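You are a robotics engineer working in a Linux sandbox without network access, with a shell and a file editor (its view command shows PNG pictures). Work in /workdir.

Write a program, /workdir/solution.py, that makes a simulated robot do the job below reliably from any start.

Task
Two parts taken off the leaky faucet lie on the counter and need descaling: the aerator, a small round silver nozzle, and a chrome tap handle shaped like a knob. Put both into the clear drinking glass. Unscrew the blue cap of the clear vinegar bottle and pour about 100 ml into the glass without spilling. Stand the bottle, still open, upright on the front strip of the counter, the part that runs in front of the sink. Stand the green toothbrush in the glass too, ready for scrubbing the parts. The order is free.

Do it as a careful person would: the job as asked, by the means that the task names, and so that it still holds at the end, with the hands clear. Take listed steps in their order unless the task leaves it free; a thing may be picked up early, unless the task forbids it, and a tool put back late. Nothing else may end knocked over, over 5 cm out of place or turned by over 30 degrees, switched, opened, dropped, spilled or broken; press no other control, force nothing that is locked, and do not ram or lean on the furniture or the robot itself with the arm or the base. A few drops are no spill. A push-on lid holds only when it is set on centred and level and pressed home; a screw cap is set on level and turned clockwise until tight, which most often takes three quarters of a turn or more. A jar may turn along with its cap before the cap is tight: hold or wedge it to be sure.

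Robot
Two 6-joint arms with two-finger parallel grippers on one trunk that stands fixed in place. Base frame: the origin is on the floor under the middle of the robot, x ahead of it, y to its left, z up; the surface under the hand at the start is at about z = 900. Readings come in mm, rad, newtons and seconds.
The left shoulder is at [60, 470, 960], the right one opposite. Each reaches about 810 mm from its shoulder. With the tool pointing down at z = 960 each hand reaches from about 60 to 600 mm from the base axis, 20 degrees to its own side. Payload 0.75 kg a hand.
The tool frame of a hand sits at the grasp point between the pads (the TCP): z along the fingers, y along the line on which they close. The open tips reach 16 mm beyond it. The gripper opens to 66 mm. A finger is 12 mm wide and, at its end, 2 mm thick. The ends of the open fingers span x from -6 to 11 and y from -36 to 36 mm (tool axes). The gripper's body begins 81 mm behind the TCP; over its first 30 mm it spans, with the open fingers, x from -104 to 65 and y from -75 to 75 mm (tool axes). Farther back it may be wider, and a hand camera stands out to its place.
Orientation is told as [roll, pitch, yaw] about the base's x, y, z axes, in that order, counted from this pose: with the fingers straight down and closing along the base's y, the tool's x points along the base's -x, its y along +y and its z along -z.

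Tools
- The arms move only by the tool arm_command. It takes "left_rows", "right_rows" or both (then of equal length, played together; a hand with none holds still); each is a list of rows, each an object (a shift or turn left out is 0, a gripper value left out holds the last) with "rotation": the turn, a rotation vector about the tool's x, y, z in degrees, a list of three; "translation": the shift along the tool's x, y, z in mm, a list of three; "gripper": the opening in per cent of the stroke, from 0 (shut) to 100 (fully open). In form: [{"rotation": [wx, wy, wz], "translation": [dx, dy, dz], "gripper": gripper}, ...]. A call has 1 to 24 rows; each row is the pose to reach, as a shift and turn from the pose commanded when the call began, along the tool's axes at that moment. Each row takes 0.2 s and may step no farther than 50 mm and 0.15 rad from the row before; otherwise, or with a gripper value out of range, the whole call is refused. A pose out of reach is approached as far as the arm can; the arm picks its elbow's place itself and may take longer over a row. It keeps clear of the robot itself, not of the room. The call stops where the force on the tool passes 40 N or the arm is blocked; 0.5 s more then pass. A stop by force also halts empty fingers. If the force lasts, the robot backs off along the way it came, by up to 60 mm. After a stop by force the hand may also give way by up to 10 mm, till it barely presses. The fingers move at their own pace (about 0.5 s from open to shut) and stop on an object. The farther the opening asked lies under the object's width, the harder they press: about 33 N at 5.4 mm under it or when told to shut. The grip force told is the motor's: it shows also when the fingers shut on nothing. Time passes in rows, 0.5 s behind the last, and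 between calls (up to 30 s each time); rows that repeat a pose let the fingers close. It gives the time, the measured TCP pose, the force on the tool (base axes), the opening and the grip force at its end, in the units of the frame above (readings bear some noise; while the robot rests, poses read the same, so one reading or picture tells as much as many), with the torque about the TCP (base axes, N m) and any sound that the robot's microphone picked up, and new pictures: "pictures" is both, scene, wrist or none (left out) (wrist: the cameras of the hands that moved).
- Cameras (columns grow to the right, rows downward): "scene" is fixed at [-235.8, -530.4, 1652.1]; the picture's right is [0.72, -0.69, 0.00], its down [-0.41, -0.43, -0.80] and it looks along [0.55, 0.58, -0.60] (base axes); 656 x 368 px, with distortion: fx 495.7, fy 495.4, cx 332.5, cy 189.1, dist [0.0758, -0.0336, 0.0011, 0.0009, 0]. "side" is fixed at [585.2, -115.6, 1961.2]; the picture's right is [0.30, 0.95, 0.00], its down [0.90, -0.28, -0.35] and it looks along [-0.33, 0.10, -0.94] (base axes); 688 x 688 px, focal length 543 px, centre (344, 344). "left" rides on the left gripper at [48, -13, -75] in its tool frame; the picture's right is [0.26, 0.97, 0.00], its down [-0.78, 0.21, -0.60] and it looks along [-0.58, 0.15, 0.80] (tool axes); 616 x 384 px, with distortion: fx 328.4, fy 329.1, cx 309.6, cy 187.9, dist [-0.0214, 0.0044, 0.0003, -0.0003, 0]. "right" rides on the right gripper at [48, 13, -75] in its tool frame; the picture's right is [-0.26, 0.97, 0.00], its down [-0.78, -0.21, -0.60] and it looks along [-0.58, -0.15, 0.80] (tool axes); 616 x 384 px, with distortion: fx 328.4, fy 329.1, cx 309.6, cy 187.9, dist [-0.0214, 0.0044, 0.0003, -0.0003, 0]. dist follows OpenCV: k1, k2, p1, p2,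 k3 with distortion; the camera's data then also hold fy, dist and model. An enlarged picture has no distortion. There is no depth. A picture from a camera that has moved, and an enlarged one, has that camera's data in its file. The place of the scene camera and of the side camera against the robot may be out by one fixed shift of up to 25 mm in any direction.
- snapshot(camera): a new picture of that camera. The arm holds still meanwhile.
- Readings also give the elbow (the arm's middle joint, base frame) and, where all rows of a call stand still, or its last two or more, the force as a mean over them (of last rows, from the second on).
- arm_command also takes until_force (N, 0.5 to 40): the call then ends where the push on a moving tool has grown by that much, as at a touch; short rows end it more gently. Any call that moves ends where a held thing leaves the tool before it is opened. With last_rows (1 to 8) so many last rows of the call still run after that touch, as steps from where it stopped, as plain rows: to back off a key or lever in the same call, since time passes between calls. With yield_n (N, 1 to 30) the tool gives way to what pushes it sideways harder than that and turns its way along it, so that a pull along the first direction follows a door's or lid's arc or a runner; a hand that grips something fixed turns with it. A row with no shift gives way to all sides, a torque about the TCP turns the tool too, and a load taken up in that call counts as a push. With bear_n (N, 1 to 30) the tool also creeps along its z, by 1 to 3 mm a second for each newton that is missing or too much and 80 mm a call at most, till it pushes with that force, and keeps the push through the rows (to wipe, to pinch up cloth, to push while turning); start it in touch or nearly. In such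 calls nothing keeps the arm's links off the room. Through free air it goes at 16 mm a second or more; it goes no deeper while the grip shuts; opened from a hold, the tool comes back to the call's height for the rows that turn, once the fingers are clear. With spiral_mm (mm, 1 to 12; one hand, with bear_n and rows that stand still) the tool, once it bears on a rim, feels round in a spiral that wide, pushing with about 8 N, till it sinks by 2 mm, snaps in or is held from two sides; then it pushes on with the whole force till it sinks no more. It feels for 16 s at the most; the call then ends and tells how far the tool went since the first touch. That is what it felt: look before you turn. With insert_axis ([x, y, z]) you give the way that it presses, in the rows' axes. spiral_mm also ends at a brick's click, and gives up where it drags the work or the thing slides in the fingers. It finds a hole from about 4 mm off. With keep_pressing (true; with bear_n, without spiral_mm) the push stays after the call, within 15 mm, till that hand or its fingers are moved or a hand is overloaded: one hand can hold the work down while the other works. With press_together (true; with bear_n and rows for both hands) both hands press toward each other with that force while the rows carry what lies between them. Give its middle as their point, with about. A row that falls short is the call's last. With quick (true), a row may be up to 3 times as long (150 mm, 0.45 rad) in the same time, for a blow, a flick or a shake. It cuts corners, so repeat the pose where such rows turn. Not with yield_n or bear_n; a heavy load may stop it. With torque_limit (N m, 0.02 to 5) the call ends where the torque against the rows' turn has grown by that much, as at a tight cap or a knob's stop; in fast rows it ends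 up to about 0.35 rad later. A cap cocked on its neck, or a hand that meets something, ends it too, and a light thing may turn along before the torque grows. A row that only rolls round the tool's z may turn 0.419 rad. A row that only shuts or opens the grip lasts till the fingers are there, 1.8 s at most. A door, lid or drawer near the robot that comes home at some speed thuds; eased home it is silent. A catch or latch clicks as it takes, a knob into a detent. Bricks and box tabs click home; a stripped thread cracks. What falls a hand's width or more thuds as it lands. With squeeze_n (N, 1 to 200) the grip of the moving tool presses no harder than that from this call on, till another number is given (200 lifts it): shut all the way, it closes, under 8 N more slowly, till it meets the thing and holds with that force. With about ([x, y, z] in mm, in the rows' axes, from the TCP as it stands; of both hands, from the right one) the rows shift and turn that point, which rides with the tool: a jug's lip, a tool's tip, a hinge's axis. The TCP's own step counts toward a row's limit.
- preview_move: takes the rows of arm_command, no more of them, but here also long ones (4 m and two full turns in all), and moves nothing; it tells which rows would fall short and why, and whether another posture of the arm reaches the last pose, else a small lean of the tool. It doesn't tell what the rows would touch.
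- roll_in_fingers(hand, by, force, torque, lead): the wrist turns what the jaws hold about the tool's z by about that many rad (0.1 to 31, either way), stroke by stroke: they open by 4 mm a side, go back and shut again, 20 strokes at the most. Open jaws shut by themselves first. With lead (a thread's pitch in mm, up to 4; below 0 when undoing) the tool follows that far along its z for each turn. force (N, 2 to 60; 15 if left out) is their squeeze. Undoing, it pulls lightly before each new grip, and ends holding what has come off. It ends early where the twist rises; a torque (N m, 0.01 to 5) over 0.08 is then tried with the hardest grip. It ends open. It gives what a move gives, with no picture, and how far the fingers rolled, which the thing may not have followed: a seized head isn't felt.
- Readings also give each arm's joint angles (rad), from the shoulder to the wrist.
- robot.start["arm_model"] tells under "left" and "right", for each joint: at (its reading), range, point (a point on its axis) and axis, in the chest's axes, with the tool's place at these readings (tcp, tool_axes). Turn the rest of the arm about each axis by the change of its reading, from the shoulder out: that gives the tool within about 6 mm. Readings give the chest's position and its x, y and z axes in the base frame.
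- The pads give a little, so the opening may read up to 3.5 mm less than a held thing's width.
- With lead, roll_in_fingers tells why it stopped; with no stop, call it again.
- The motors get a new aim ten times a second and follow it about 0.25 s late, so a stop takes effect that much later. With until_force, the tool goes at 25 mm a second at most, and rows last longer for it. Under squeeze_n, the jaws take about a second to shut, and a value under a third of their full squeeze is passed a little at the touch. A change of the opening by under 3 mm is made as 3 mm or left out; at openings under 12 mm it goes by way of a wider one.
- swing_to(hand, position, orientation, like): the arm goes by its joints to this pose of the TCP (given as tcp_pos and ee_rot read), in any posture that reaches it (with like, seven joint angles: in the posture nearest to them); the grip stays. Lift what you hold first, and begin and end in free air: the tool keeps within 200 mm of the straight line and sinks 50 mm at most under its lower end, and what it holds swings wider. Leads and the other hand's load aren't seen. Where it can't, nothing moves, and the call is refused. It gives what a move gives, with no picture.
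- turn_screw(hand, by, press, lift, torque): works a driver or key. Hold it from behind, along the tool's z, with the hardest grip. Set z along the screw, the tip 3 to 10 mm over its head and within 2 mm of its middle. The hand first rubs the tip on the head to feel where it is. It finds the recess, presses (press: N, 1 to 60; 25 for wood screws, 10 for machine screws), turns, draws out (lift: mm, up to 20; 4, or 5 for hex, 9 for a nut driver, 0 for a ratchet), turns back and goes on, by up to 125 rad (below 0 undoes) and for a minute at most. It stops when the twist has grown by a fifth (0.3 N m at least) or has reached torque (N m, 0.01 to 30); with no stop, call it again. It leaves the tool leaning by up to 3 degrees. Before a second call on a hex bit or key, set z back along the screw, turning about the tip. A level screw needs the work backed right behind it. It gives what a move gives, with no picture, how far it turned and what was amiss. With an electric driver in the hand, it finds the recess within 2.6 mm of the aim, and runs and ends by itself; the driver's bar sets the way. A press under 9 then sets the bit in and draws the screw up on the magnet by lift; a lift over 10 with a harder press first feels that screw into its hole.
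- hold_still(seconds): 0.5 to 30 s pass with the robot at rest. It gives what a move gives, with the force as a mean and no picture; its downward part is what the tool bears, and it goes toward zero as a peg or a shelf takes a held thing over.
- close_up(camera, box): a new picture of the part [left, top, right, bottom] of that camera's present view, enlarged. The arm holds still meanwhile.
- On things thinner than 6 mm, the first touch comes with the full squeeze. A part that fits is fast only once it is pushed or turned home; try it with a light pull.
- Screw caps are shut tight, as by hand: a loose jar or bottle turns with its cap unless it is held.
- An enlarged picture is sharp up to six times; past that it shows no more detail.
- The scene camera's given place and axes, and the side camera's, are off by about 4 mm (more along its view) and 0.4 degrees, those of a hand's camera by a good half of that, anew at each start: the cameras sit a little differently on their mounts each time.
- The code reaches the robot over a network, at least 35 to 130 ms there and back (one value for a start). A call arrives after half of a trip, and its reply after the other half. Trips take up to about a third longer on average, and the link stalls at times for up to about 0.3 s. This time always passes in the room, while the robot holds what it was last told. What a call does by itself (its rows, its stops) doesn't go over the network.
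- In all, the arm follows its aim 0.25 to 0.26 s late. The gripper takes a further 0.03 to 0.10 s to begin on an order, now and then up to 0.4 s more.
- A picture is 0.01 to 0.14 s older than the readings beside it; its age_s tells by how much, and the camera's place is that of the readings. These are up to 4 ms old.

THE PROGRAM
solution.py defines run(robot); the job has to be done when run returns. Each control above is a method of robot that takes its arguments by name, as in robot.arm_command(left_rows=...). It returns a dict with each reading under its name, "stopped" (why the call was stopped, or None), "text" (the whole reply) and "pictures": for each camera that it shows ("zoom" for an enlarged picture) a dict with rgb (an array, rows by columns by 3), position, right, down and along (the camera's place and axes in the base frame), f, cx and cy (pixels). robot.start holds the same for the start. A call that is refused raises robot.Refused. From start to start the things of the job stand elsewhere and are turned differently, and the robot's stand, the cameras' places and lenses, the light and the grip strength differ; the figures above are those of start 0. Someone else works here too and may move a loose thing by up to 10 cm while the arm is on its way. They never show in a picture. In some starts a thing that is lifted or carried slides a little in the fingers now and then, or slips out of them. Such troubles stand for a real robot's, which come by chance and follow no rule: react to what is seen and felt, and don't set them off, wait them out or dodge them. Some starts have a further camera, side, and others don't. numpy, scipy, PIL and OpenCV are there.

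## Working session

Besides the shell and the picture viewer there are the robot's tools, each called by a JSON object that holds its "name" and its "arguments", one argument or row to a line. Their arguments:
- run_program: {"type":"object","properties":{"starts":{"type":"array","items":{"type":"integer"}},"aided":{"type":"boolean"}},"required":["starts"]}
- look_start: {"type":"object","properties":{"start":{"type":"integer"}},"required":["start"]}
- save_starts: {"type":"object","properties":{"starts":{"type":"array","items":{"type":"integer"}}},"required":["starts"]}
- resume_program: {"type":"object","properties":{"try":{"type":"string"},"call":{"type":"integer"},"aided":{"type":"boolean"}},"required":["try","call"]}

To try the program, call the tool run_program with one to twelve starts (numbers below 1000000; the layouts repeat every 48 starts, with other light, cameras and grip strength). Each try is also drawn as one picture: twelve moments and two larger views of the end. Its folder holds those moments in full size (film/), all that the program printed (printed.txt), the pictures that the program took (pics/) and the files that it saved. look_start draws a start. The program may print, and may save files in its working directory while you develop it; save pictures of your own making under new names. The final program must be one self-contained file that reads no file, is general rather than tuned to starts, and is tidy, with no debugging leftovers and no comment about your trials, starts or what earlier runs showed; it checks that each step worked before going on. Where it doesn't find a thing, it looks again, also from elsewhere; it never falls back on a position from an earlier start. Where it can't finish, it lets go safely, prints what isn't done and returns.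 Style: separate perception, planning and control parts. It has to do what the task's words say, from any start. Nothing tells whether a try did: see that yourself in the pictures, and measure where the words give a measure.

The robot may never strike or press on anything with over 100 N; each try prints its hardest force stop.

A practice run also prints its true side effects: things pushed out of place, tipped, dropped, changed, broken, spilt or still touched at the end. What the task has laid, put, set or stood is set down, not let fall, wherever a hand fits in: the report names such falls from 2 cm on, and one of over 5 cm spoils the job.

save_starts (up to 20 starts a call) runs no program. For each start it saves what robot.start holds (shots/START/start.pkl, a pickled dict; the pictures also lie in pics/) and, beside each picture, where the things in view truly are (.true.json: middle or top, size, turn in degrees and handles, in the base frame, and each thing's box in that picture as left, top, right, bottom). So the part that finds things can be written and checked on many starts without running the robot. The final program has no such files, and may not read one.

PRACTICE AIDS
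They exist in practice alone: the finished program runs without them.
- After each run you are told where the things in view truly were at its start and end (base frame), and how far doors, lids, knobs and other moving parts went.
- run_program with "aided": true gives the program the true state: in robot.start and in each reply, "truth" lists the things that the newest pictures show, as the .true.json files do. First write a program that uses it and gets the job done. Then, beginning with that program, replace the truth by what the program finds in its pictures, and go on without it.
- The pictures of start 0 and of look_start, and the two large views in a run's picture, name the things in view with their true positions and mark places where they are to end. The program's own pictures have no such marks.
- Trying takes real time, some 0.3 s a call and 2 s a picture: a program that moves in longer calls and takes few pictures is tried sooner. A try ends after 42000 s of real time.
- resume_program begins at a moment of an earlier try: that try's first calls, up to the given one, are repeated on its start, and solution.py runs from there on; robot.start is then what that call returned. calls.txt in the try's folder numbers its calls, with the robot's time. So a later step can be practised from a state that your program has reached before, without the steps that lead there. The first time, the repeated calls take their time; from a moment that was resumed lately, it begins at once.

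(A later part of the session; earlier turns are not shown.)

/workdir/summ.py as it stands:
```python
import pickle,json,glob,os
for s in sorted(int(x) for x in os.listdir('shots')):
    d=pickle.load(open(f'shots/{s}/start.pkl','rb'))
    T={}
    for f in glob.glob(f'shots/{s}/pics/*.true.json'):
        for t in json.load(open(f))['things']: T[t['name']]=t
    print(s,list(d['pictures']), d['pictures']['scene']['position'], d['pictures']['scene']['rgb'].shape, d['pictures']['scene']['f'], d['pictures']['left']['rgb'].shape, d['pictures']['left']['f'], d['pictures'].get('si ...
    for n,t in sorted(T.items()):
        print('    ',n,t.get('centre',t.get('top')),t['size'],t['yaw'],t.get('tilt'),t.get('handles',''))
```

{"name": "save_starts", "arguments": {
  "starts": [36,37,38,39,40,41,42,43,44,45,46,47,48,49,50,51,52,53,54,55]
}}

```text
shots/36: start.pkl, pics/000_scene.true.json, pics/000_right.true.json, pics/000_left.true.json, pics/000_side.true.json
shots/37: start.pkl, pics/000_scene.true.json, pics/000_right.true.json, pics/000_left.true.json, pics/000_side.true.json
shots/38: start.pkl, pics/000_scene.true.json, pics/000_right.true.json, pics/000_left.true.json, pics/000_side.true.json
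shots/39: start.pkl, pics/000_scene.true.json, pics/000_right.true.json, pics/000_left.true.json, pics/000_side.true.json
shots/40: start.pkl, pics/000_scene.true.json, pics/000_right.true.json, pics/000_left.true.json, pics/000_side.true.json
shots/41: start.pkl, pics/000_scene.true.json, pics/000_right.true.json, pics/000_left.true.json, pics/000_side.true.json
shots/42: start.pkl, pics/000_scene.true.json, pics/000_right.true.json, pics/000_left.true.json, pics/000_side.true.json
shots/43: start.pkl, pics/000_scene.true.json, pics/000_right.true.json, pics/000_left.true.json, pics/000_side.true.json
shots/44: start.pkl, pics/000_scene.true.json, pics/000_right.true.json, pics/000_left.true.json, pics/000_side.true.json
shots/45: start.pkl, pics/000_scene.true.json, pics/000_right.true.json, pics/000_left.true.json, pics/000_side.true.json
shots/46: start.pkl, pics/000_scene.true.json, pics/000_right.true.json, pics/000_left.true.json, pics/000_side.true.json
shots/47: start.pkl, pics/000_scene.true.json, pics/000_right.true.json, pics/000_left.true.json, pics/000_side.true.json
shots/48: start.pkl, pics/000_scene.true.json, pics/000_right.true.json, pics/000_left.true.json, pics/000_side.true.json
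shots/49: start.pkl, pics/000_scene.true.json, pics/000_right.true.json, pics/000_left.true.json, pics/000_side.true.json
shots/50: start.pkl, pics/000_scene.true.json, pics/000_right.true.json, pics/000_left.true.json, pics/000_side.true.json
shots/51: start.pkl, pics/000_scene.true.json, pics/000_right.true.json, pics/000_left.true.json, pics/000_side.true.json
shots/52: start.pkl, pics/000_scene.true.json, pics/000_right.true.json, pics/000_left.true.json, pics/000_side.true.json
shots/53: start.pkl, pics/000_scene.true.json, pics/000_right.true.json, pics/000_left.true.json, pics/000_side.true.json
shots/54: start.pkl, pics/000_scene.true.json, pics/000_right.true.json, pics/000_left.true.json, pics/000_side.true.json
shots/55: start.pkl, pics/000_scene.true.json, pics/000_right.true.json, pics/000_left.true.json, pics/000_side.true.json
```

```bash
cd /workdir; cat > mont.py <<'E'
import pickle,sys,cv2,numpy as np
cam=sys.argv[1]; ss=[int(x) for x in sys.argv[3:]]
ims=[]
for s in ss:
    d=pickle.load(open(f'shots/{s}/start.pkl','rb'))
    if cam not in d['pictures']: continue
    im=d['pictures'][cam]['rgb'][...,::-1].copy()
    cv2.putText(im,str(s),(5,25),0,0.9,(0,0,255),2); ims.append(im)
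while len(ims)%3: ims.append(ims[0]*0)
cv2.imwrite(sys.argv[2],np.vstack([np.hstack(ims[i:i+3]) for i in range(0,len(ims),3)]))
E
mkdir -p v; python3 mont.py scene v/m1.png 1 2 3 4 5 6 7 8 9 10 11 12; python3 mont.py side v/m2.png 1 2 3 4 5 6
```

```text
(no output)
```

View /workdir/v/m1.png

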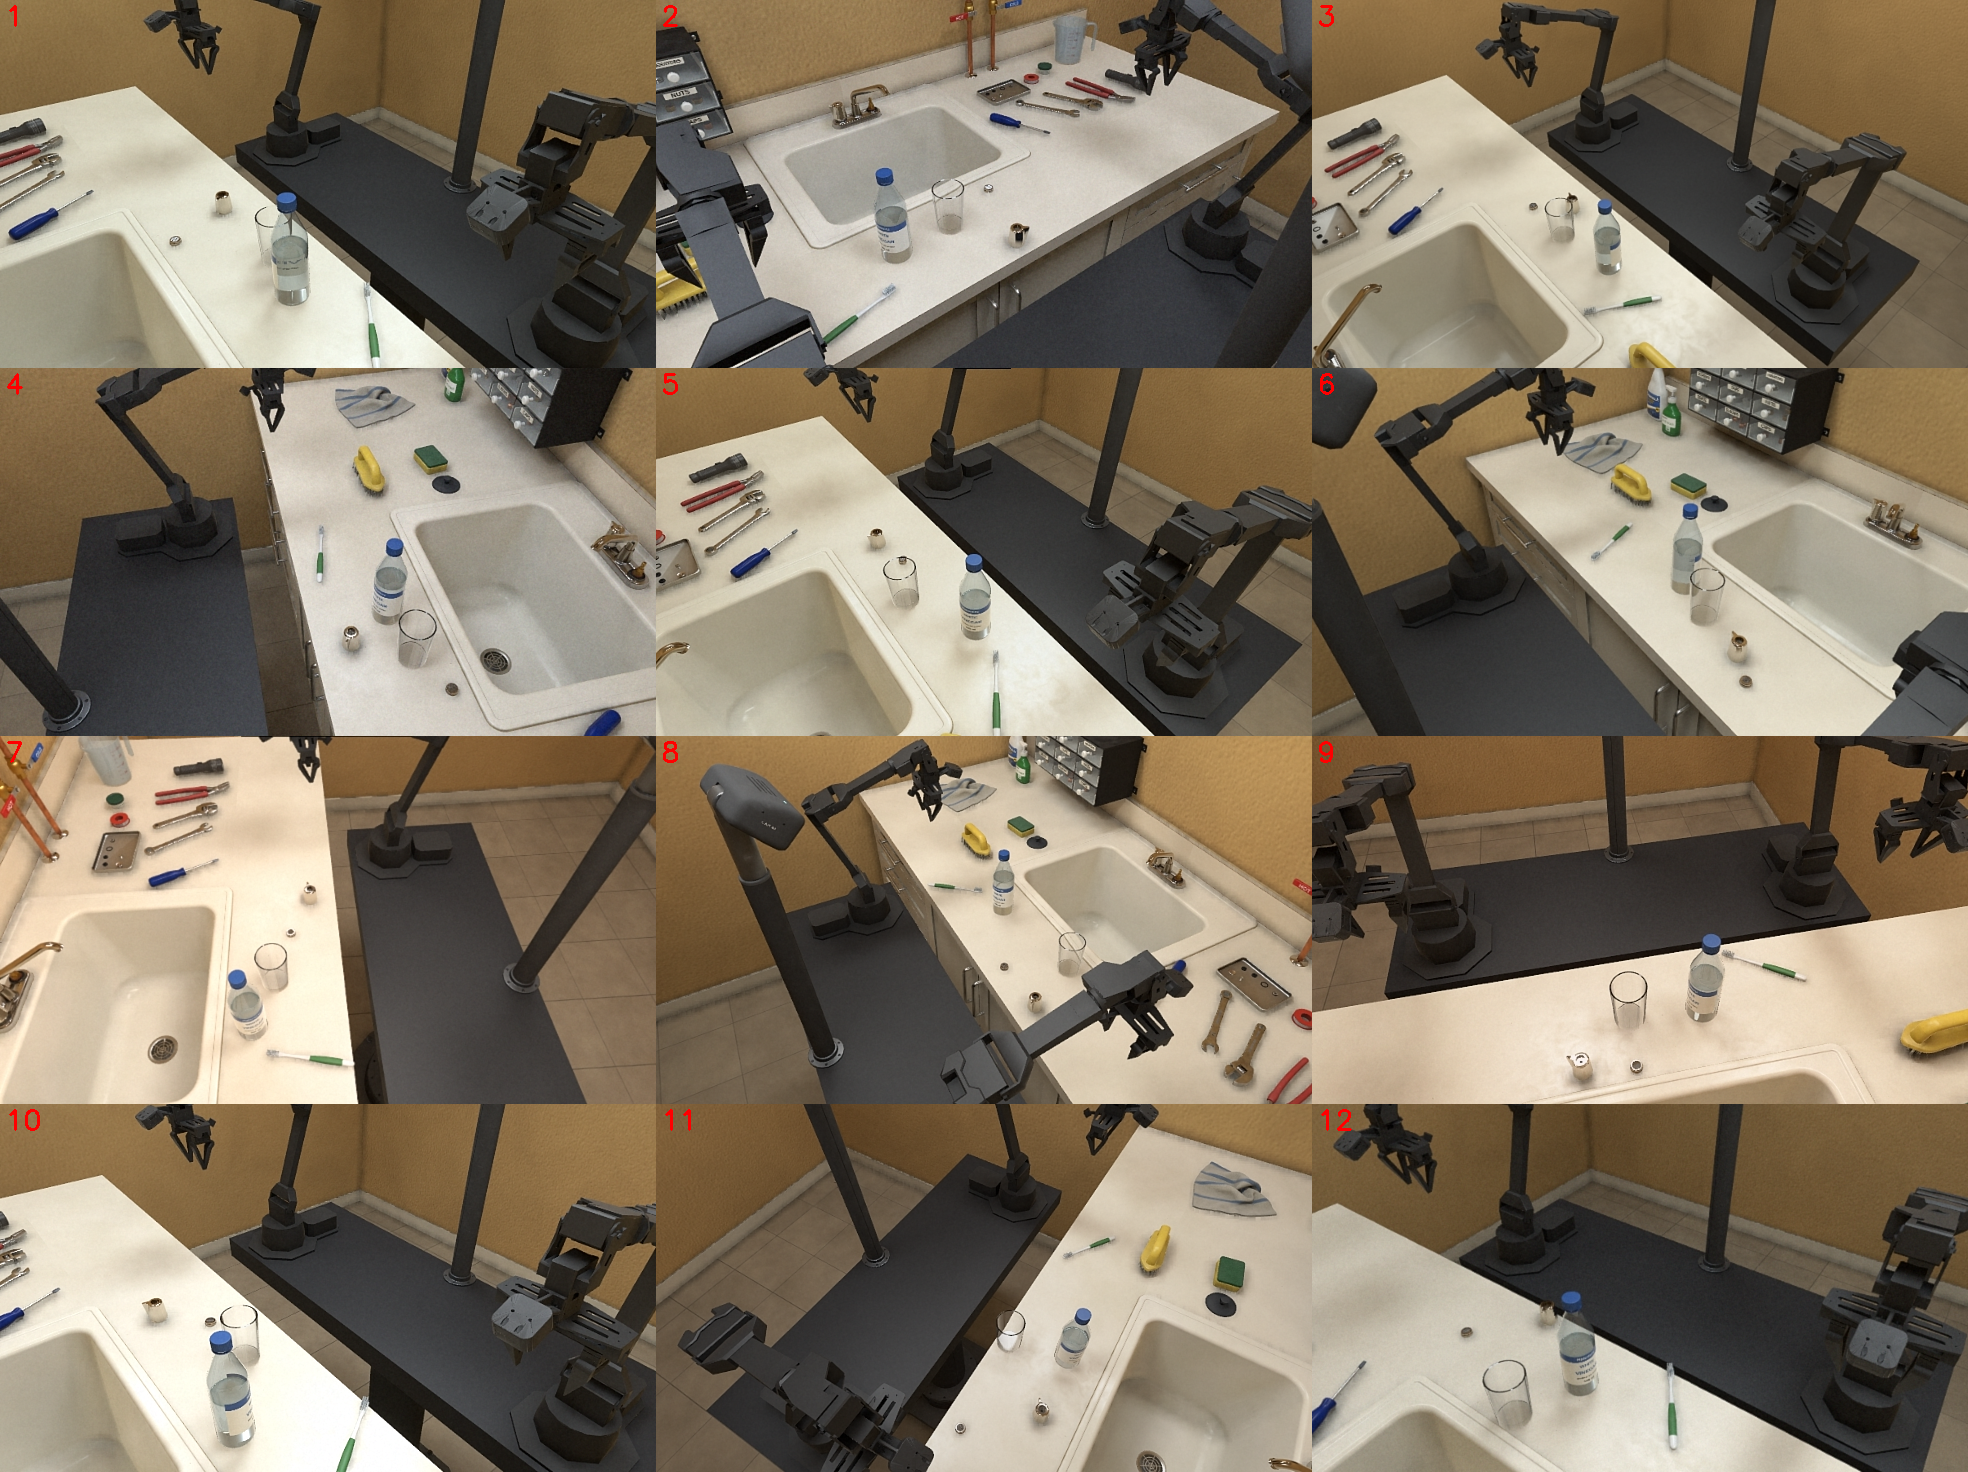

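View /workdir/v/m2.png

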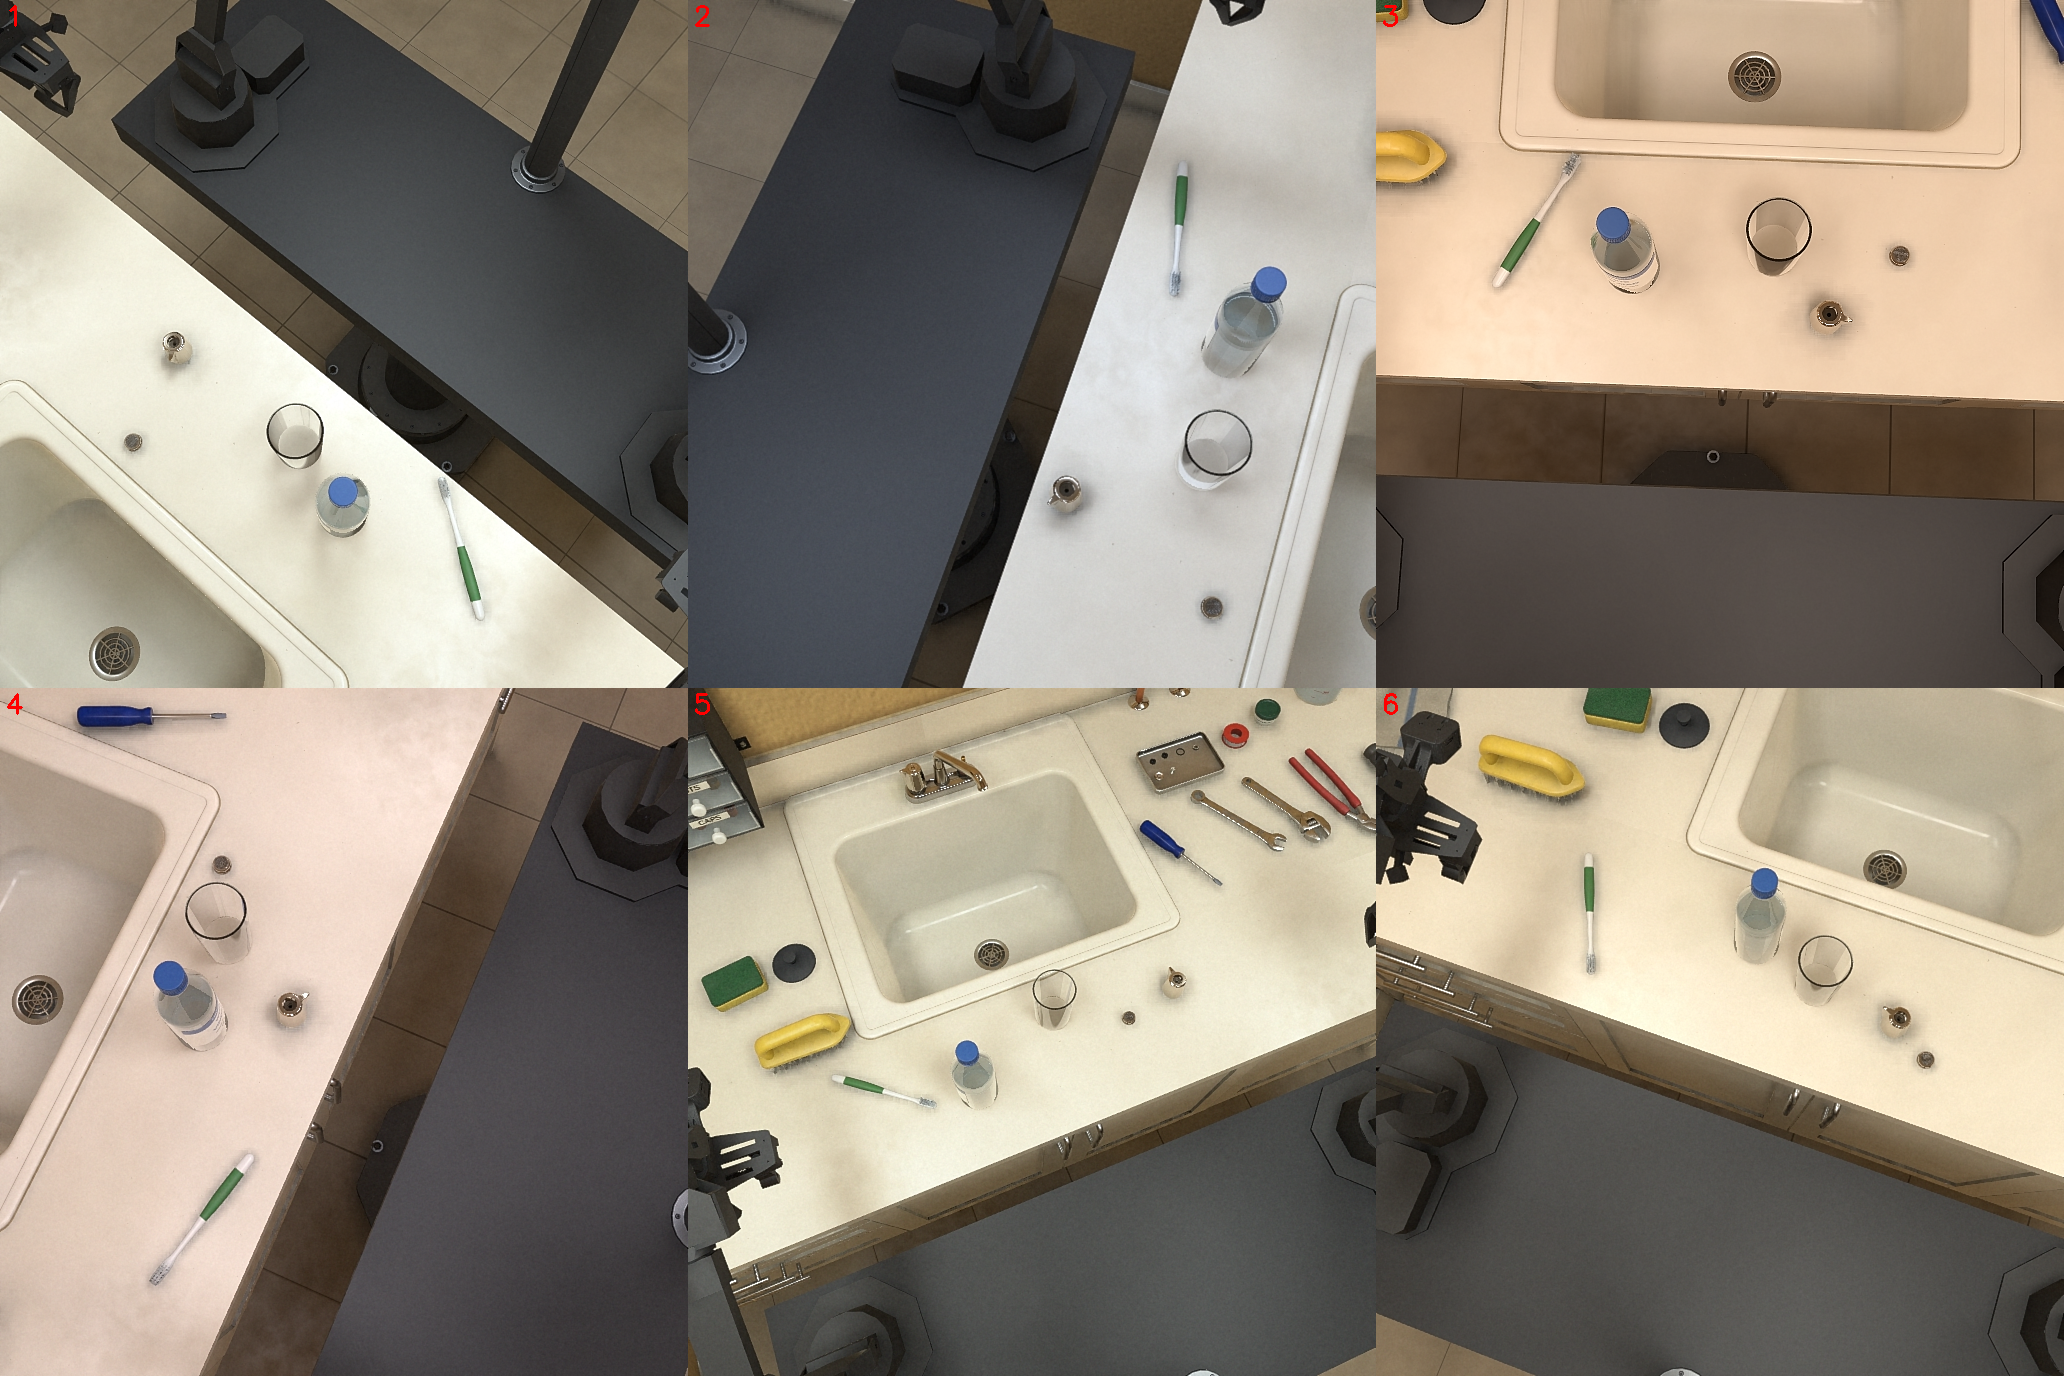

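```bash
cd /workdir; cat > summ2.py <<'E'
import pickle,json,glob,os,numpy as np
for s in sorted(int(x) for x in os.listdir('shots')):
    d=pickle.load(open(f'shots/{s}/start.pkl','rb'))
    T={}
    for f in glob.glob(f'shots/{s}/pics/*.true.json'):
        for t in json.load(open(f))['things']: T[t['name']]=t
    g=lambda n:tuple(int(v) for v in T[n].get('centre',T[n].get('top'))[:2]) if n in T else None
    print(s,'side' in d['pictures'],'strip',g('counter front strip'),T['counter front strip']['yaw'],'aer',g('aerator'),'hnd',g('cold tap handle'),'gls',g('glass'),'bot',g('vinegar bottle'),'tb',g('toothbrush'),T['toothbrush']['yaw'],'scr',g('scrubbing brush'), 'L',np.round(d['left_tcp_pos']) if abs(d['left_tcp_pos'][1]-470)>3 else '', np.round(d['right_tcp_pos']) if abs(d['right_tcp_pos'][1]+470)>3 else '', set(T)-{'aerator','cold tap handle','glass','vinegar bottle','toothbrush','scrubbing brush','counter front strip','vinegar bottle cap'} or '', T['glass']['size'][0],T['vinegar bottle']['size'][0])
E
python3 summ2.py
```

```text
0 True strip (385, -100) -90.0 aer (295, -256) hnd (427, -187) gls (434, -65) bot (413, 64) tb (345, 217) 114.0 scr (560, 388) L    72.0 66.0
1 True strip (435, -50) -90.0 aer (541, -166) hnd (408, -205) gls (398, 13) bot (428, 116) tb (362, 264) -126.0 scr (610, 478) L    72.0 66.0
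2 True strip (385, 0) -90.0 aer (478, -117) hnd (285, -57) gls (424, 34) bot (417, 176) tb (314, 318) -77.0 scr (560, 532) L    72.0 66.0
3 True strip (435, -50) -90.0 aer (465, -223) hnd (384, -140) gls (466, -71) bot (439, 97) tb (491, 215) -29.0 scr (555, 403) L    72.0 66.0
4 True strip (435, 50) -90.0 aer (540, -170) hnd (373, -28) gls (490, -79) bot (472, 35) tb (369, 248) 76.0 scr (567, 503) L    72.0 66.0
5 True strip (385, 0) -90.0 aer (396, -139) hnd (421, -235) gls (455, -17) bot (371, 154) tb (431, 305) -128.0 scr (560, 399) L    72.0 66.0
6 True strip (385, -50) -90.0 aer (340, -168) hnd (374, -107) gls (393, 11) bot (424, 112) tb (386, 357) -157.0 scr (560, 514) L    72.0 66.0
7 True strip (385, 0) -90.0 aer (372, -139) hnd (317, -253) gls (412, -2) bot (462, 111) tb (339, 194) -12.0 scr (503, 453) L    72.0 66.0
8 True strip (385, 100) -90.0 aer (310, -10) hnd (309, -173) gls (468, -98) bot (428, 212) tb (337, 382) -39.0 scr (506, 553) L    72.0 66.0
9 True strip (385, 0) -90.0 aer (504, -83) hnd (490, -187) gls (396, -76) bot (407, 72) tb (326, 237) -125.0 scr (560, 493) L    72.0 66.0
10 True strip (485, -100) -90.0 aer (457, -182) hnd (541, -274) gls (457, -38) bot (567, 117) tb (423, 258) -148.0 scr (660, 460) L    72.0 66.0
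11 True strip (435, -50) -90.0 aer (347, -326) hnd (489, -199) gls (334, -75) bot (483, -33) tb (385, 341) -124.0 scr (560, 403) L    72.0 66.0
12 True strip (385, 50) -90.0 aer (403, -275) hnd (276, -157) gls (496, -33) bot (371, 19) tb (315, 190) -146.0 scr (560, 454) L    72.0 66.0
13 True strip (485, -100) -90.0 aer (541, -292) hnd (508, -223) gls (553, -15) bot (514, 110) tb (536, 295) 93.0 scr (660, 455) L    72.0 66.0
14 True strip (435, -50) -90.0 aer (470, -407) hnd (338, -350) gls (538, -138) bot (478, -38) tb (441, 169) 163.0 scr (610, 347) L    72.0 66.0
15 True strip (435, -50) -90.0 aer (498, -272) hnd (427, -97) gls (530, -90) bot (490, 129) tb (365, 254) -148.0 scr (610, 433) L    72.0 66.0
16 True strip (385, 0) -90.0 aer (420, -51) hnd (275, -102) gls (417, 32) bot (381, 157) tb (407, 270) 11.0 scr (560, 533) L    72.0 66.0
17 True strip (385, -100) -90.0 aer (370, -300) hnd (314, -117) gls (403, -114) bot (413, 89) tb (434, 194) 171.0 scr (560, 387) L    72.0 66.0
18 True strip (535, -150) -90.0 aer (628, -374) hnd (501, -132) gls (644, -103) bot (540, 54) tb (490, 301) 63.0 scr None L    72.0 66.0
19 True strip (535, 50) -90.0 aer (550, -110) hnd (536, -289) gls (520, -190) bot (525, 180) tb (580, 322) 65.0 scr None L    72.0 66.0
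20 True strip (485, 0) -90.0 aer (498, -312) hnd (460, -132) gls (575, -198) bot (555, -26) tb (490, 289) -29.0 scr (614, 453) L    72.0 66.0
21 True strip (385, -50) -90.0 aer (360, -25) hnd (454, -151) gls (457, -53) bot (422, 113) tb (499, 387) 170.0 scr (560, 506) L    72.0 66.0
22 True strip (435, -150) -90.0 aer (528, -206) hnd (371, -301) gls (506, -64) bot (482, 50) tb (389, 238) -81.0 scr (610, 411) L    72.0 66.0
23 True strip (385, 50) -90.0 aer (323, -53) hnd (378, -195) gls (451, -105) bot (377, 209) tb (426, 496) -125.0 scr None L [ 281.  217. 1225.]   72.0 66.0
24 True strip (385, -100) -90.0 aer (307, -136) hnd (377, -143) gls (493, -43) bot (430, 78) tb (481, 322) -83.0 scr (560, 461) L    72.0 66.0
25 True strip (385, -50) -90.0 aer (383, -368) hnd (280, -202) gls (442, -52) bot (401, 73) tb (339, 265) 150.0 scr (513, 403) L    72.0 66.0
26 True strip (435, -50) -90.0 aer (456, -256) hnd (450, -111) gls (442, -16) bot (431, 152) tb (375, 401) 97.0 scr (610, 519) L    72.0 66.0
27 True strip (485, -100) -90.0 aer (474, -213) hnd (382, -242) gls (583, -280) bot (507, -42) tb (480, 218) -138.0 scr (626, 353) L  [ 268. -231. 1226.]  72.0 66.0
28 True strip (435, -50) -90.0 aer (535, -253) hnd (398, -137) gls (405, 2) bot (427, 100) tb (529, 180) 75.0 scr (610, 437) L    72.0 66.0
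29 True strip (435, -50) -90.0 aer (474, -66) hnd (414, -227) gls (388, -86) bot (489, 69) tb (479, 447) -101.0 scr (610, 504) L    72.0 66.0
30 True strip (485, -100) -90.0 aer (442, -133) hnd (529, -226) gls (493, -63) bot (525, 109) tb (482, 175) 1.0 scr (660, 447) L    72.0 66.0
31 True strip (385, -100) -90.0 aer (396, -326) hnd (291, -189) gls (440, -61) bot (429, 116) tb (415, 341) 66.0 scr (560, 441) L    72.0 66.0
32 True strip (435, 0) -90.0 aer (566, -203) hnd (475, 94) gls (480, -78) bot (510, 184) tb (433, 361) 49.0 scr (610, 549) L    72.0 66.0
33 True strip (435, -150) -90.0 aer (452, -241) hnd (559, -205) gls (455, -108) bot (485, 38) tb (493, 201) 64.0 scr (610, 419) L    72.0 66.0
34 True strip (385, 0) -90.0 aer (278, -210) hnd (313, -290) gls (456, -50) bot (398, 190) tb (302, 176) -111.0 scr (509, 453) L    72.0 66.0
35 True strip (385, 0) -90.0 aer (390, -220) hnd (297, -88) gls (492, 97) bot (397, 111) tb (368, 464) -152.0 scr (560, 520) L    72.0 66.0
36 True strip (385, -100) -90.0 aer (385, -157) hnd (414, -301) gls (490, -94) bot (397, 27) tb (421, 355) -150.0 scr (560, 429) L    72.0 66.0
37 True strip (385, 0) -90.0 aer (435, -351) hnd (399, -242) gls (466, -28) bot (456, 151) tb (436, 361) -126.0 scr (560, 417) L    72.0 66.0
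38 True strip (485, -100) -90.0 aer (505, -121) hnd (401, -245) gls (480, -4) bot (515, 100) tb (474, 212) 169.0 scr (660, 434) L    72.0 66.0
39 True strip (485, -100) -90.0 aer (557, -303) hnd (441, -237) gls (574, -180) bot (477, 112) tb (389, 296) -87.0 scr (660, 453) L    72.0 66.0
40 True strip (385, 0) -90.0 aer (410, -111) hnd (353, -96) gls (363, 126) bot (456, 104) tb (399, 507) -163.0 scr None L [ 270.  230. 1226.]   72.0 66.0
41 True strip (585, -100) -90.0 aer (492, -342) hnd (513, -285) gls (644, -176) bot (612, 23) tb (521, 306) -167.0 scr None L    72.0 66.0
42 True strip (385, -100) -90.0 aer (331, -201) hnd (343, -289) gls (464, -86) bot (376, 35) tb (390, 341) 18.0 scr (560, 408) L    72.0 66.0
43 True strip (385, -50) -90.0 aer (327, -221) hnd (309, -328) gls (407, -75) bot (451, 59) tb (321, 345) 78.0 scr (483, 403) L    72.0 66.0
44 True strip (435, 0) -90.0 aer (468, -251) hnd (325, -243) gls (379, -88) bot (445, 9) tb (367, 342) 169.0 scr (536, 453) L    72.0 66.0
45 True strip (385, 0) -90.0 aer (457, -334) hnd (333, -190) gls (371, -50) bot (466, 67) tb (428, 319) -113.0 scr (560, 414) L    72.0 66.0Traceback (most recent call last):
  File "/workdir/summ2.py", line 8, in <module>
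    print(s,'side' in d['pictures'],'strip',g('counter front strip'),T['counter front strip']['yaw'],'aer',g('aerator'),'hnd',g('cold tap handle'),'gls',g('glass'),'bot',g('vinegar bottle'),'tb',g('toothbrush'),T['toothbrush']['yaw'],'scr',g('scrubbing brush'), 'L',np.round(d['left_tcp_pos']) if abs(d['left_tcp_pos'][1]-470)>3 else '', np.round(d['right_tcp_pos']) if abs(d['right_tcp_pos'][1]+470)>3 else '', set(T)-{'aerator','cold tap handle','glass','vinegar bottle','toothbrush','scrubbing brush','counter front strip','vinegar bottle cap'} or '', T['glass']['size'][0],T['vinegar bottle']['size'][0])
                                                                     ~^^^^^^^^^^^^^^^^^^^^^^^
KeyError: 'counter front strip'
```

```bash
cd /workdir; sed -i "s/T\['counter front strip'\]\['yaw'\],//" summ2.py; python3 summ2.py | tail -10; python3 mont.py scene v/m1.png 23 27 40 46 47 48 49 50 41 18 32 35; python3 mont.py side v/m2.png 23 27 40 46 41 48
```

```text
46 True strip None aer (351, -316) hnd (368, -155) gls (417, -12) bot (430, 89) tb (467, 156) 178.0 scr (578, 403) L    72.0 66.0
47 True strip (385, -50) aer (474, -314) hnd (294, -104) gls (451, -121) bot (430, 104) tb (466, 323) -110.0 scr (560, 453) L    72.0 66.0
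48 True strip (385, -100) aer (295, -256) hnd (427, -187) gls (434, -65) bot (413, 64) tb (345, 217) 114.0 scr (560, 388) L    72.0 66.0
49 True strip (435, -50) aer (541, -166) hnd (408, -205) gls (398, 13) bot (428, 116) tb (362, 264) -126.0 scr (610, 478) L    72.0 66.0
50 True strip (385, 0) aer (478, -117) hnd (285, -57) gls (424, 34) bot (417, 176) tb (314, 318) -77.0 scr (560, 532) L    72.0 66.0
51 True strip (435, -50) aer (465, -223) hnd (384, -140) gls (466, -71) bot (439, 97) tb (491, 215) -29.0 scr (555, 403) L    72.0 66.0
52 True strip (435, 50) aer (540, -170) hnd (373, -28) gls (490, -79) bot (472, 35) tb (369, 248) 76.0 scr (567, 503) L    72.0 66.0
53 True strip (385, 0) aer (396, -139) hnd (421, -235) gls (455, -17) bot (371, 154) tb (431, 305) -128.0 scr (560, 399) L    72.0 66.0
54 True strip (385, -50) aer (340, -168) hnd (374, -107) gls (393, 11) bot (424, 112) tb (386, 357) -157.0 scr (560, 514) L    72.0 66.0
55 True strip (385, 0) aer (372, -139) hnd (317, -253) gls (412, -2) bot (462, 111) tb (339, 194) -12.0 scr (503, 453) L    72.0 66.0
```

View /workdir/v/m1.png

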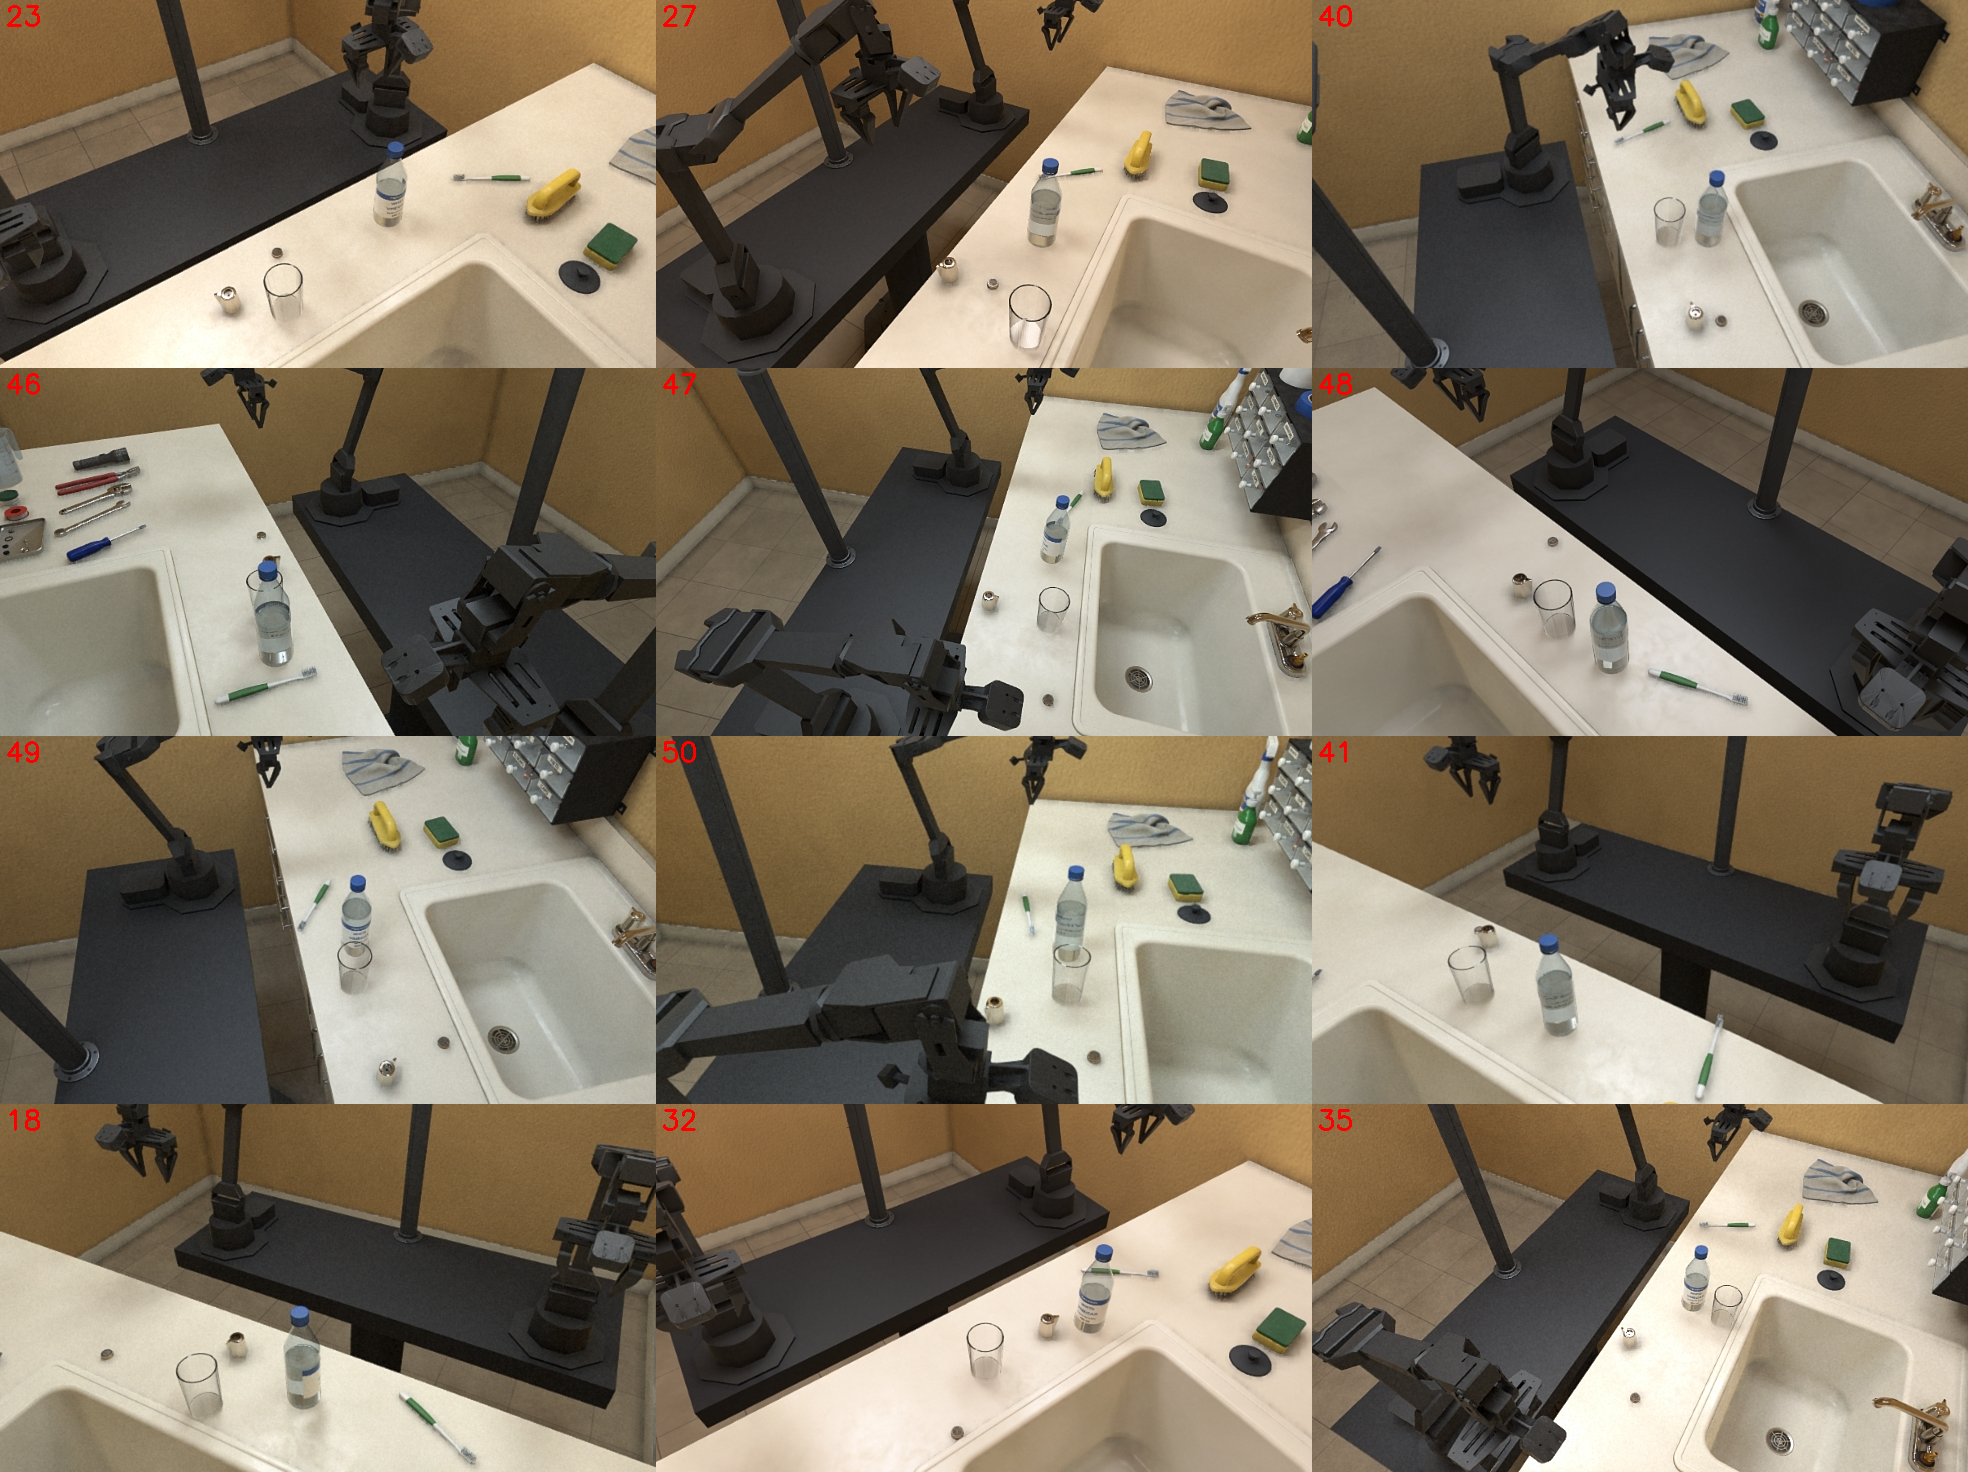

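```bash
cd /workdir; cat > solution.py <<'E'
import numpy as np, os, sys, json
def run(robot):
    s=robot.start
    print(os.getcwd(), sys.version, os.listdir('.'), os.path.exists('/workdir/summ.py'))
    print([m for m in dir(robot) if not m.startswith('_')])
    print(json.dumps(s.get('truth'),default=str))
    r=robot.close_up(camera='scene',box=[315,120,415,230]); print(r['text']); print({k:(v if k!='rgb' else v.shape) for k,v in r['pictures']['zoom'].items()})
    print(list(r))
    r=robot.close_up(camera='scene',box=[380,180,480,280])
    r=robot.close_up(camera='scene',box=[160,0,260,100])
    r=robot.close_up(camera='side',box=[210,390,310,490])
    r=robot.close_up(camera='side',box=[320,370,440,490])
    print({k:(v if k!='rgb' else v.shape) for k,v in r['pictures']['zoom'].items()})
    r=robot.close_up(camera='side',box=[0,0,688,688])
    print({k:(v if k!='rgb' else v.shape) for k,v in r['pictures']['zoom'].items()})
    r=robot.close_up(camera='left',box=[0,0,616,384])
    print({k:(v if k!='rgb' else v.shape) for k,v in r['pictures']['zoom'].items()})
    print(r['text'])
E
```

```text
(no output)
```

{"name": "run_program", "arguments": {
  "starts": [0],
  "aided": true
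}}

```text
start 0: the program ran to its end; ended at 1 s after 7 calls; force stops 0; side effects: none; picture: runs/004_start0/film.png
truly, at the start (base frame, mm): aerator middle [295.0, -256.0, 905.0], turned 157.0 degrees; glass middle [434.0, -65.0, 955.0], turned -43.0 degrees; cold tap handle middle [427.0, -187.0, 924.0], turned 129.0 degrees; vinegar bottle middle [413.0, 64.0, 1009.0], turned -51.0 degrees; counter front strip top [385.0, -100.0, 900.0], turned -90.0 degrees; toothbrush middle [345.0, 217.0, 908.0], turned 114.0 degrees; scrubbing brush middle [560.0, 388.0, 942.0], turned -87.0 degrees; vinegar bottle cap middle [413.0, 64.0, 1113.0], turned -51.0 degrees
truly, at the end (base frame, mm): aerator middle [295.0, -256.0, 905.0], turned 157.0 degrees; glass middle [434.0, -65.0, 955.0], turned -43.0 degrees; cold tap handle middle [427.0, -187.0, 924.0], turned 129.0 degrees; vinegar bottle middle [413.0, 64.0, 1009.0], turned -51.0 degrees; counter front strip top [385.0, -100.0, 900.0], turned -90.0 degrees; toothbrush middle [345.0, 217.0, 908.0], turned 114.0 degrees; scrubbing brush middle [560.0, 388.0, 942.0], turned -87.0 degrees; vinegar bottle cap middle [413.0, 64.0, 1113.0], turned -51.0 degrees
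15 (main, Aug  5 2026, 12:25:43) [GCC 15.3.0] ['.link', 'solution.py', 'printed.txt', 'pics'] True
['Refused', 'start']
[{"name": "aerator", "centre": [295.0, -256.0, 905.0], "size": [25.0, 25.0, 10.0], "yaw": 157.0, "tilt": 0, "foot_top_z": [900.0, 910.0]}, {"name": "glass", "centre": [434.0, -65.0, 955.0], "size": [72.0, 70.0, 110.0], "yaw": -43.0, "tilt": 0, "foot_top_z": [900.0, 1010.0]}, {"name": "cold tap handle", "centre": [427.0, -187.0, 924.0], "size": [46.0, 38.0, 48.0], "yaw": 129.0, "tilt": 0, "foot_top_z": [900.0, 948.0]}, {"name": "vinegar bottle", "centre": [413.0, 64.0, 1009.0], "size": [66.0, 66.0, 218.0], "yaw": -51.0, "tilt": 0, "foot_top_z": [900.0, 1118.0]}, {"name": "counter front strip", "top": [385.0, -100.0, 900.0], "size": [2000.0, 260.0], "yaw": -90.0}, {"name": "toothbrush", "centre": [345.0, 217.0, 908.0], "size": [190.0, 15.0, 17.0], "yaw": 114.0, "tilt": 0, "foot_top_z": [900.0, 917.0], "handles": [[361.0, 182.0, 904.0]]}, {"name": "scrubbing brush", "centre": [560.0, 388.0, 942.0], "size": [163.0, 63.0, 84.0], "yaw": -87.0, "tilt": 0, "foot_top_z": [900.0, 984.0], "handles": [[559.0, 398.0, 975.0]]}, {"name": "vinegar bottle cap", "centre": [413.0, 64.0, 1113.0], "size": [32.0, 32.0, 16.0], "yaw": -51.0, "tilt": 0, "foot_top_z": [1105.0, 1121.0]}]
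3.39 times; it has an f, cx and cy of its own
{'position': array([-235.8, -530.4, 1652.1]), 'right': array([ 0.7244, -0.6893,  0.    ]), 'down': array([-0.4132, -0.4343, -0.8004]), 'along': array([ 0.5517,  0.5798, -0.5995]), 'f': 1681.8, 'cx': 217.9, 'cy': 234.2, 'age_s': 0.104, 'rgb': (373, 656, 3)}
['stopped', 'text', '3.39 times; it has an f, cx and cy of its own', 'truth', 'pictures']
{'position': array([ 585.2, -115.6, 1961.2]), 'right': array([0.2983, 0.9545, 0.    ]), 'down': array([ 0.8956, -0.2799, -0.3458]), 'along': array([-0.3301,  0.1032, -0.9383]), 'f': 3114.8, 'cx': 137.6, 'cy': -149.1, 'age_s': 0.112, 'rgb': (688, 688, 3)}
{'position': array([ 585.2, -115.6, 1961.2]), 'right': array([0.2983, 0.9545, 0.    ]), 'down': array([ 0.8956, -0.2799, -0.3458]), 'along': array([-0.3301,  0.1032, -0.9383]), 'f': 543.3, 'cx': 344.0, 'cy': 344.0, 'age_s': 0.105, 'rgb': (688, 688, 3)}
{'position': array([ 254.4,  458. , 1232.2]), 'right': array([-0.2563,  0.9666,  0.0035]), 'down': array([0.7807, 0.2048, 0.5904]), 'along': array([ 0.57  ,  0.1541, -0.8071]), 'f': 321.7, 'cx': 309.2, 'cy': 188.5, 'age_s': 0.118, 'rgb': (385, 616, 3)}
0.98 times; it has an f, cx and cy of its own
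```

```bash
cd /workdir; ls -R runs/004_start0 | head -60; cat runs/004_start0/calls.txt; head -c 300 runs/004_start0/printed.txt; cat > grid.py <<'E'
import sys,cv2,numpy as np
# grid.py out ncols height files...
out=sys.argv[1]; n=int(sys.argv[2]); H=int(sys.argv[3]); ims=[]
for f in sys.argv[4:]:
    im=cv2.imread(f); s=H/im.shape[0]; im=cv2.resize(im,None,fx=s,fy=s,interpolation=cv2.INTER_AREA if s<1 else cv2.INTER_CUBIC)
    cv2.putText(im,f.split('/')[-1][:-4],(3,14),0,0.5,(0,0,255),1); ims.append(im[:H])
rows=[np.hstack(ims[i:i+n]) for i in range(0,len(ims),n)]
W=max(r.shape[1] for r in rows)
cv2.imwrite(out,np.vstack([np.pad(r,((0,0),(0,W-r.shape[1]),(0,0))) for r in rows]))
E
python3 grid.py v/a.png 2 560 $(ls runs/004_start0/pics/*zoom*.png | head -5)
```

```text
runs/004_start0:
calls.txt
film
film.png
pics
printed.txt
solution.py

runs/004_start0/film:
00_0s.png
01_0s.png
02_0s.png
03_0s.png
04_0s.png
05_0s.png
06_1s.png
07_1s.png
08_1s.png
09_1s.png
10_1s.png
11_1s.png

runs/004_start0/pics:
000_left.json
000_left.png
000_right.json
000_right.png
000_scene.json
000_scene.png
000_side.json
000_side.png
001_zoom.json
001_zoom.png
002_zoom.json
002_zoom.png
003_zoom.json
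003_zoom.png
004_zoom.json
004_zoom.png
005_zoom.json
005_zoom.png
006_zoom.json
006_zoom.png
007_zoom.json
007_zoom.png
1 0.1 s close_up
2 0.3 s close_up
3 0.5 s close_up
4 0.7 s close_up
5 0.8 s close_up
6 1.0 s close_up
7 1.2 s close_up
/workdir/runs/004_start0 3.13.15 (main, Aug  5 2026, 12:25:43) [GCC 15.3.0] ['.link', 'solution.py', 'printed.txt', 'pics'] True
['Refused', 'start']
[{"name": "aerator", "centre": [295.0, -256.0, 905.0], "size": [25.0, 25.0, 10.0], "yaw": 157.0, "tilt": 0, "foot_top_z": [900.0, 910.0]}, {"name": "g
```

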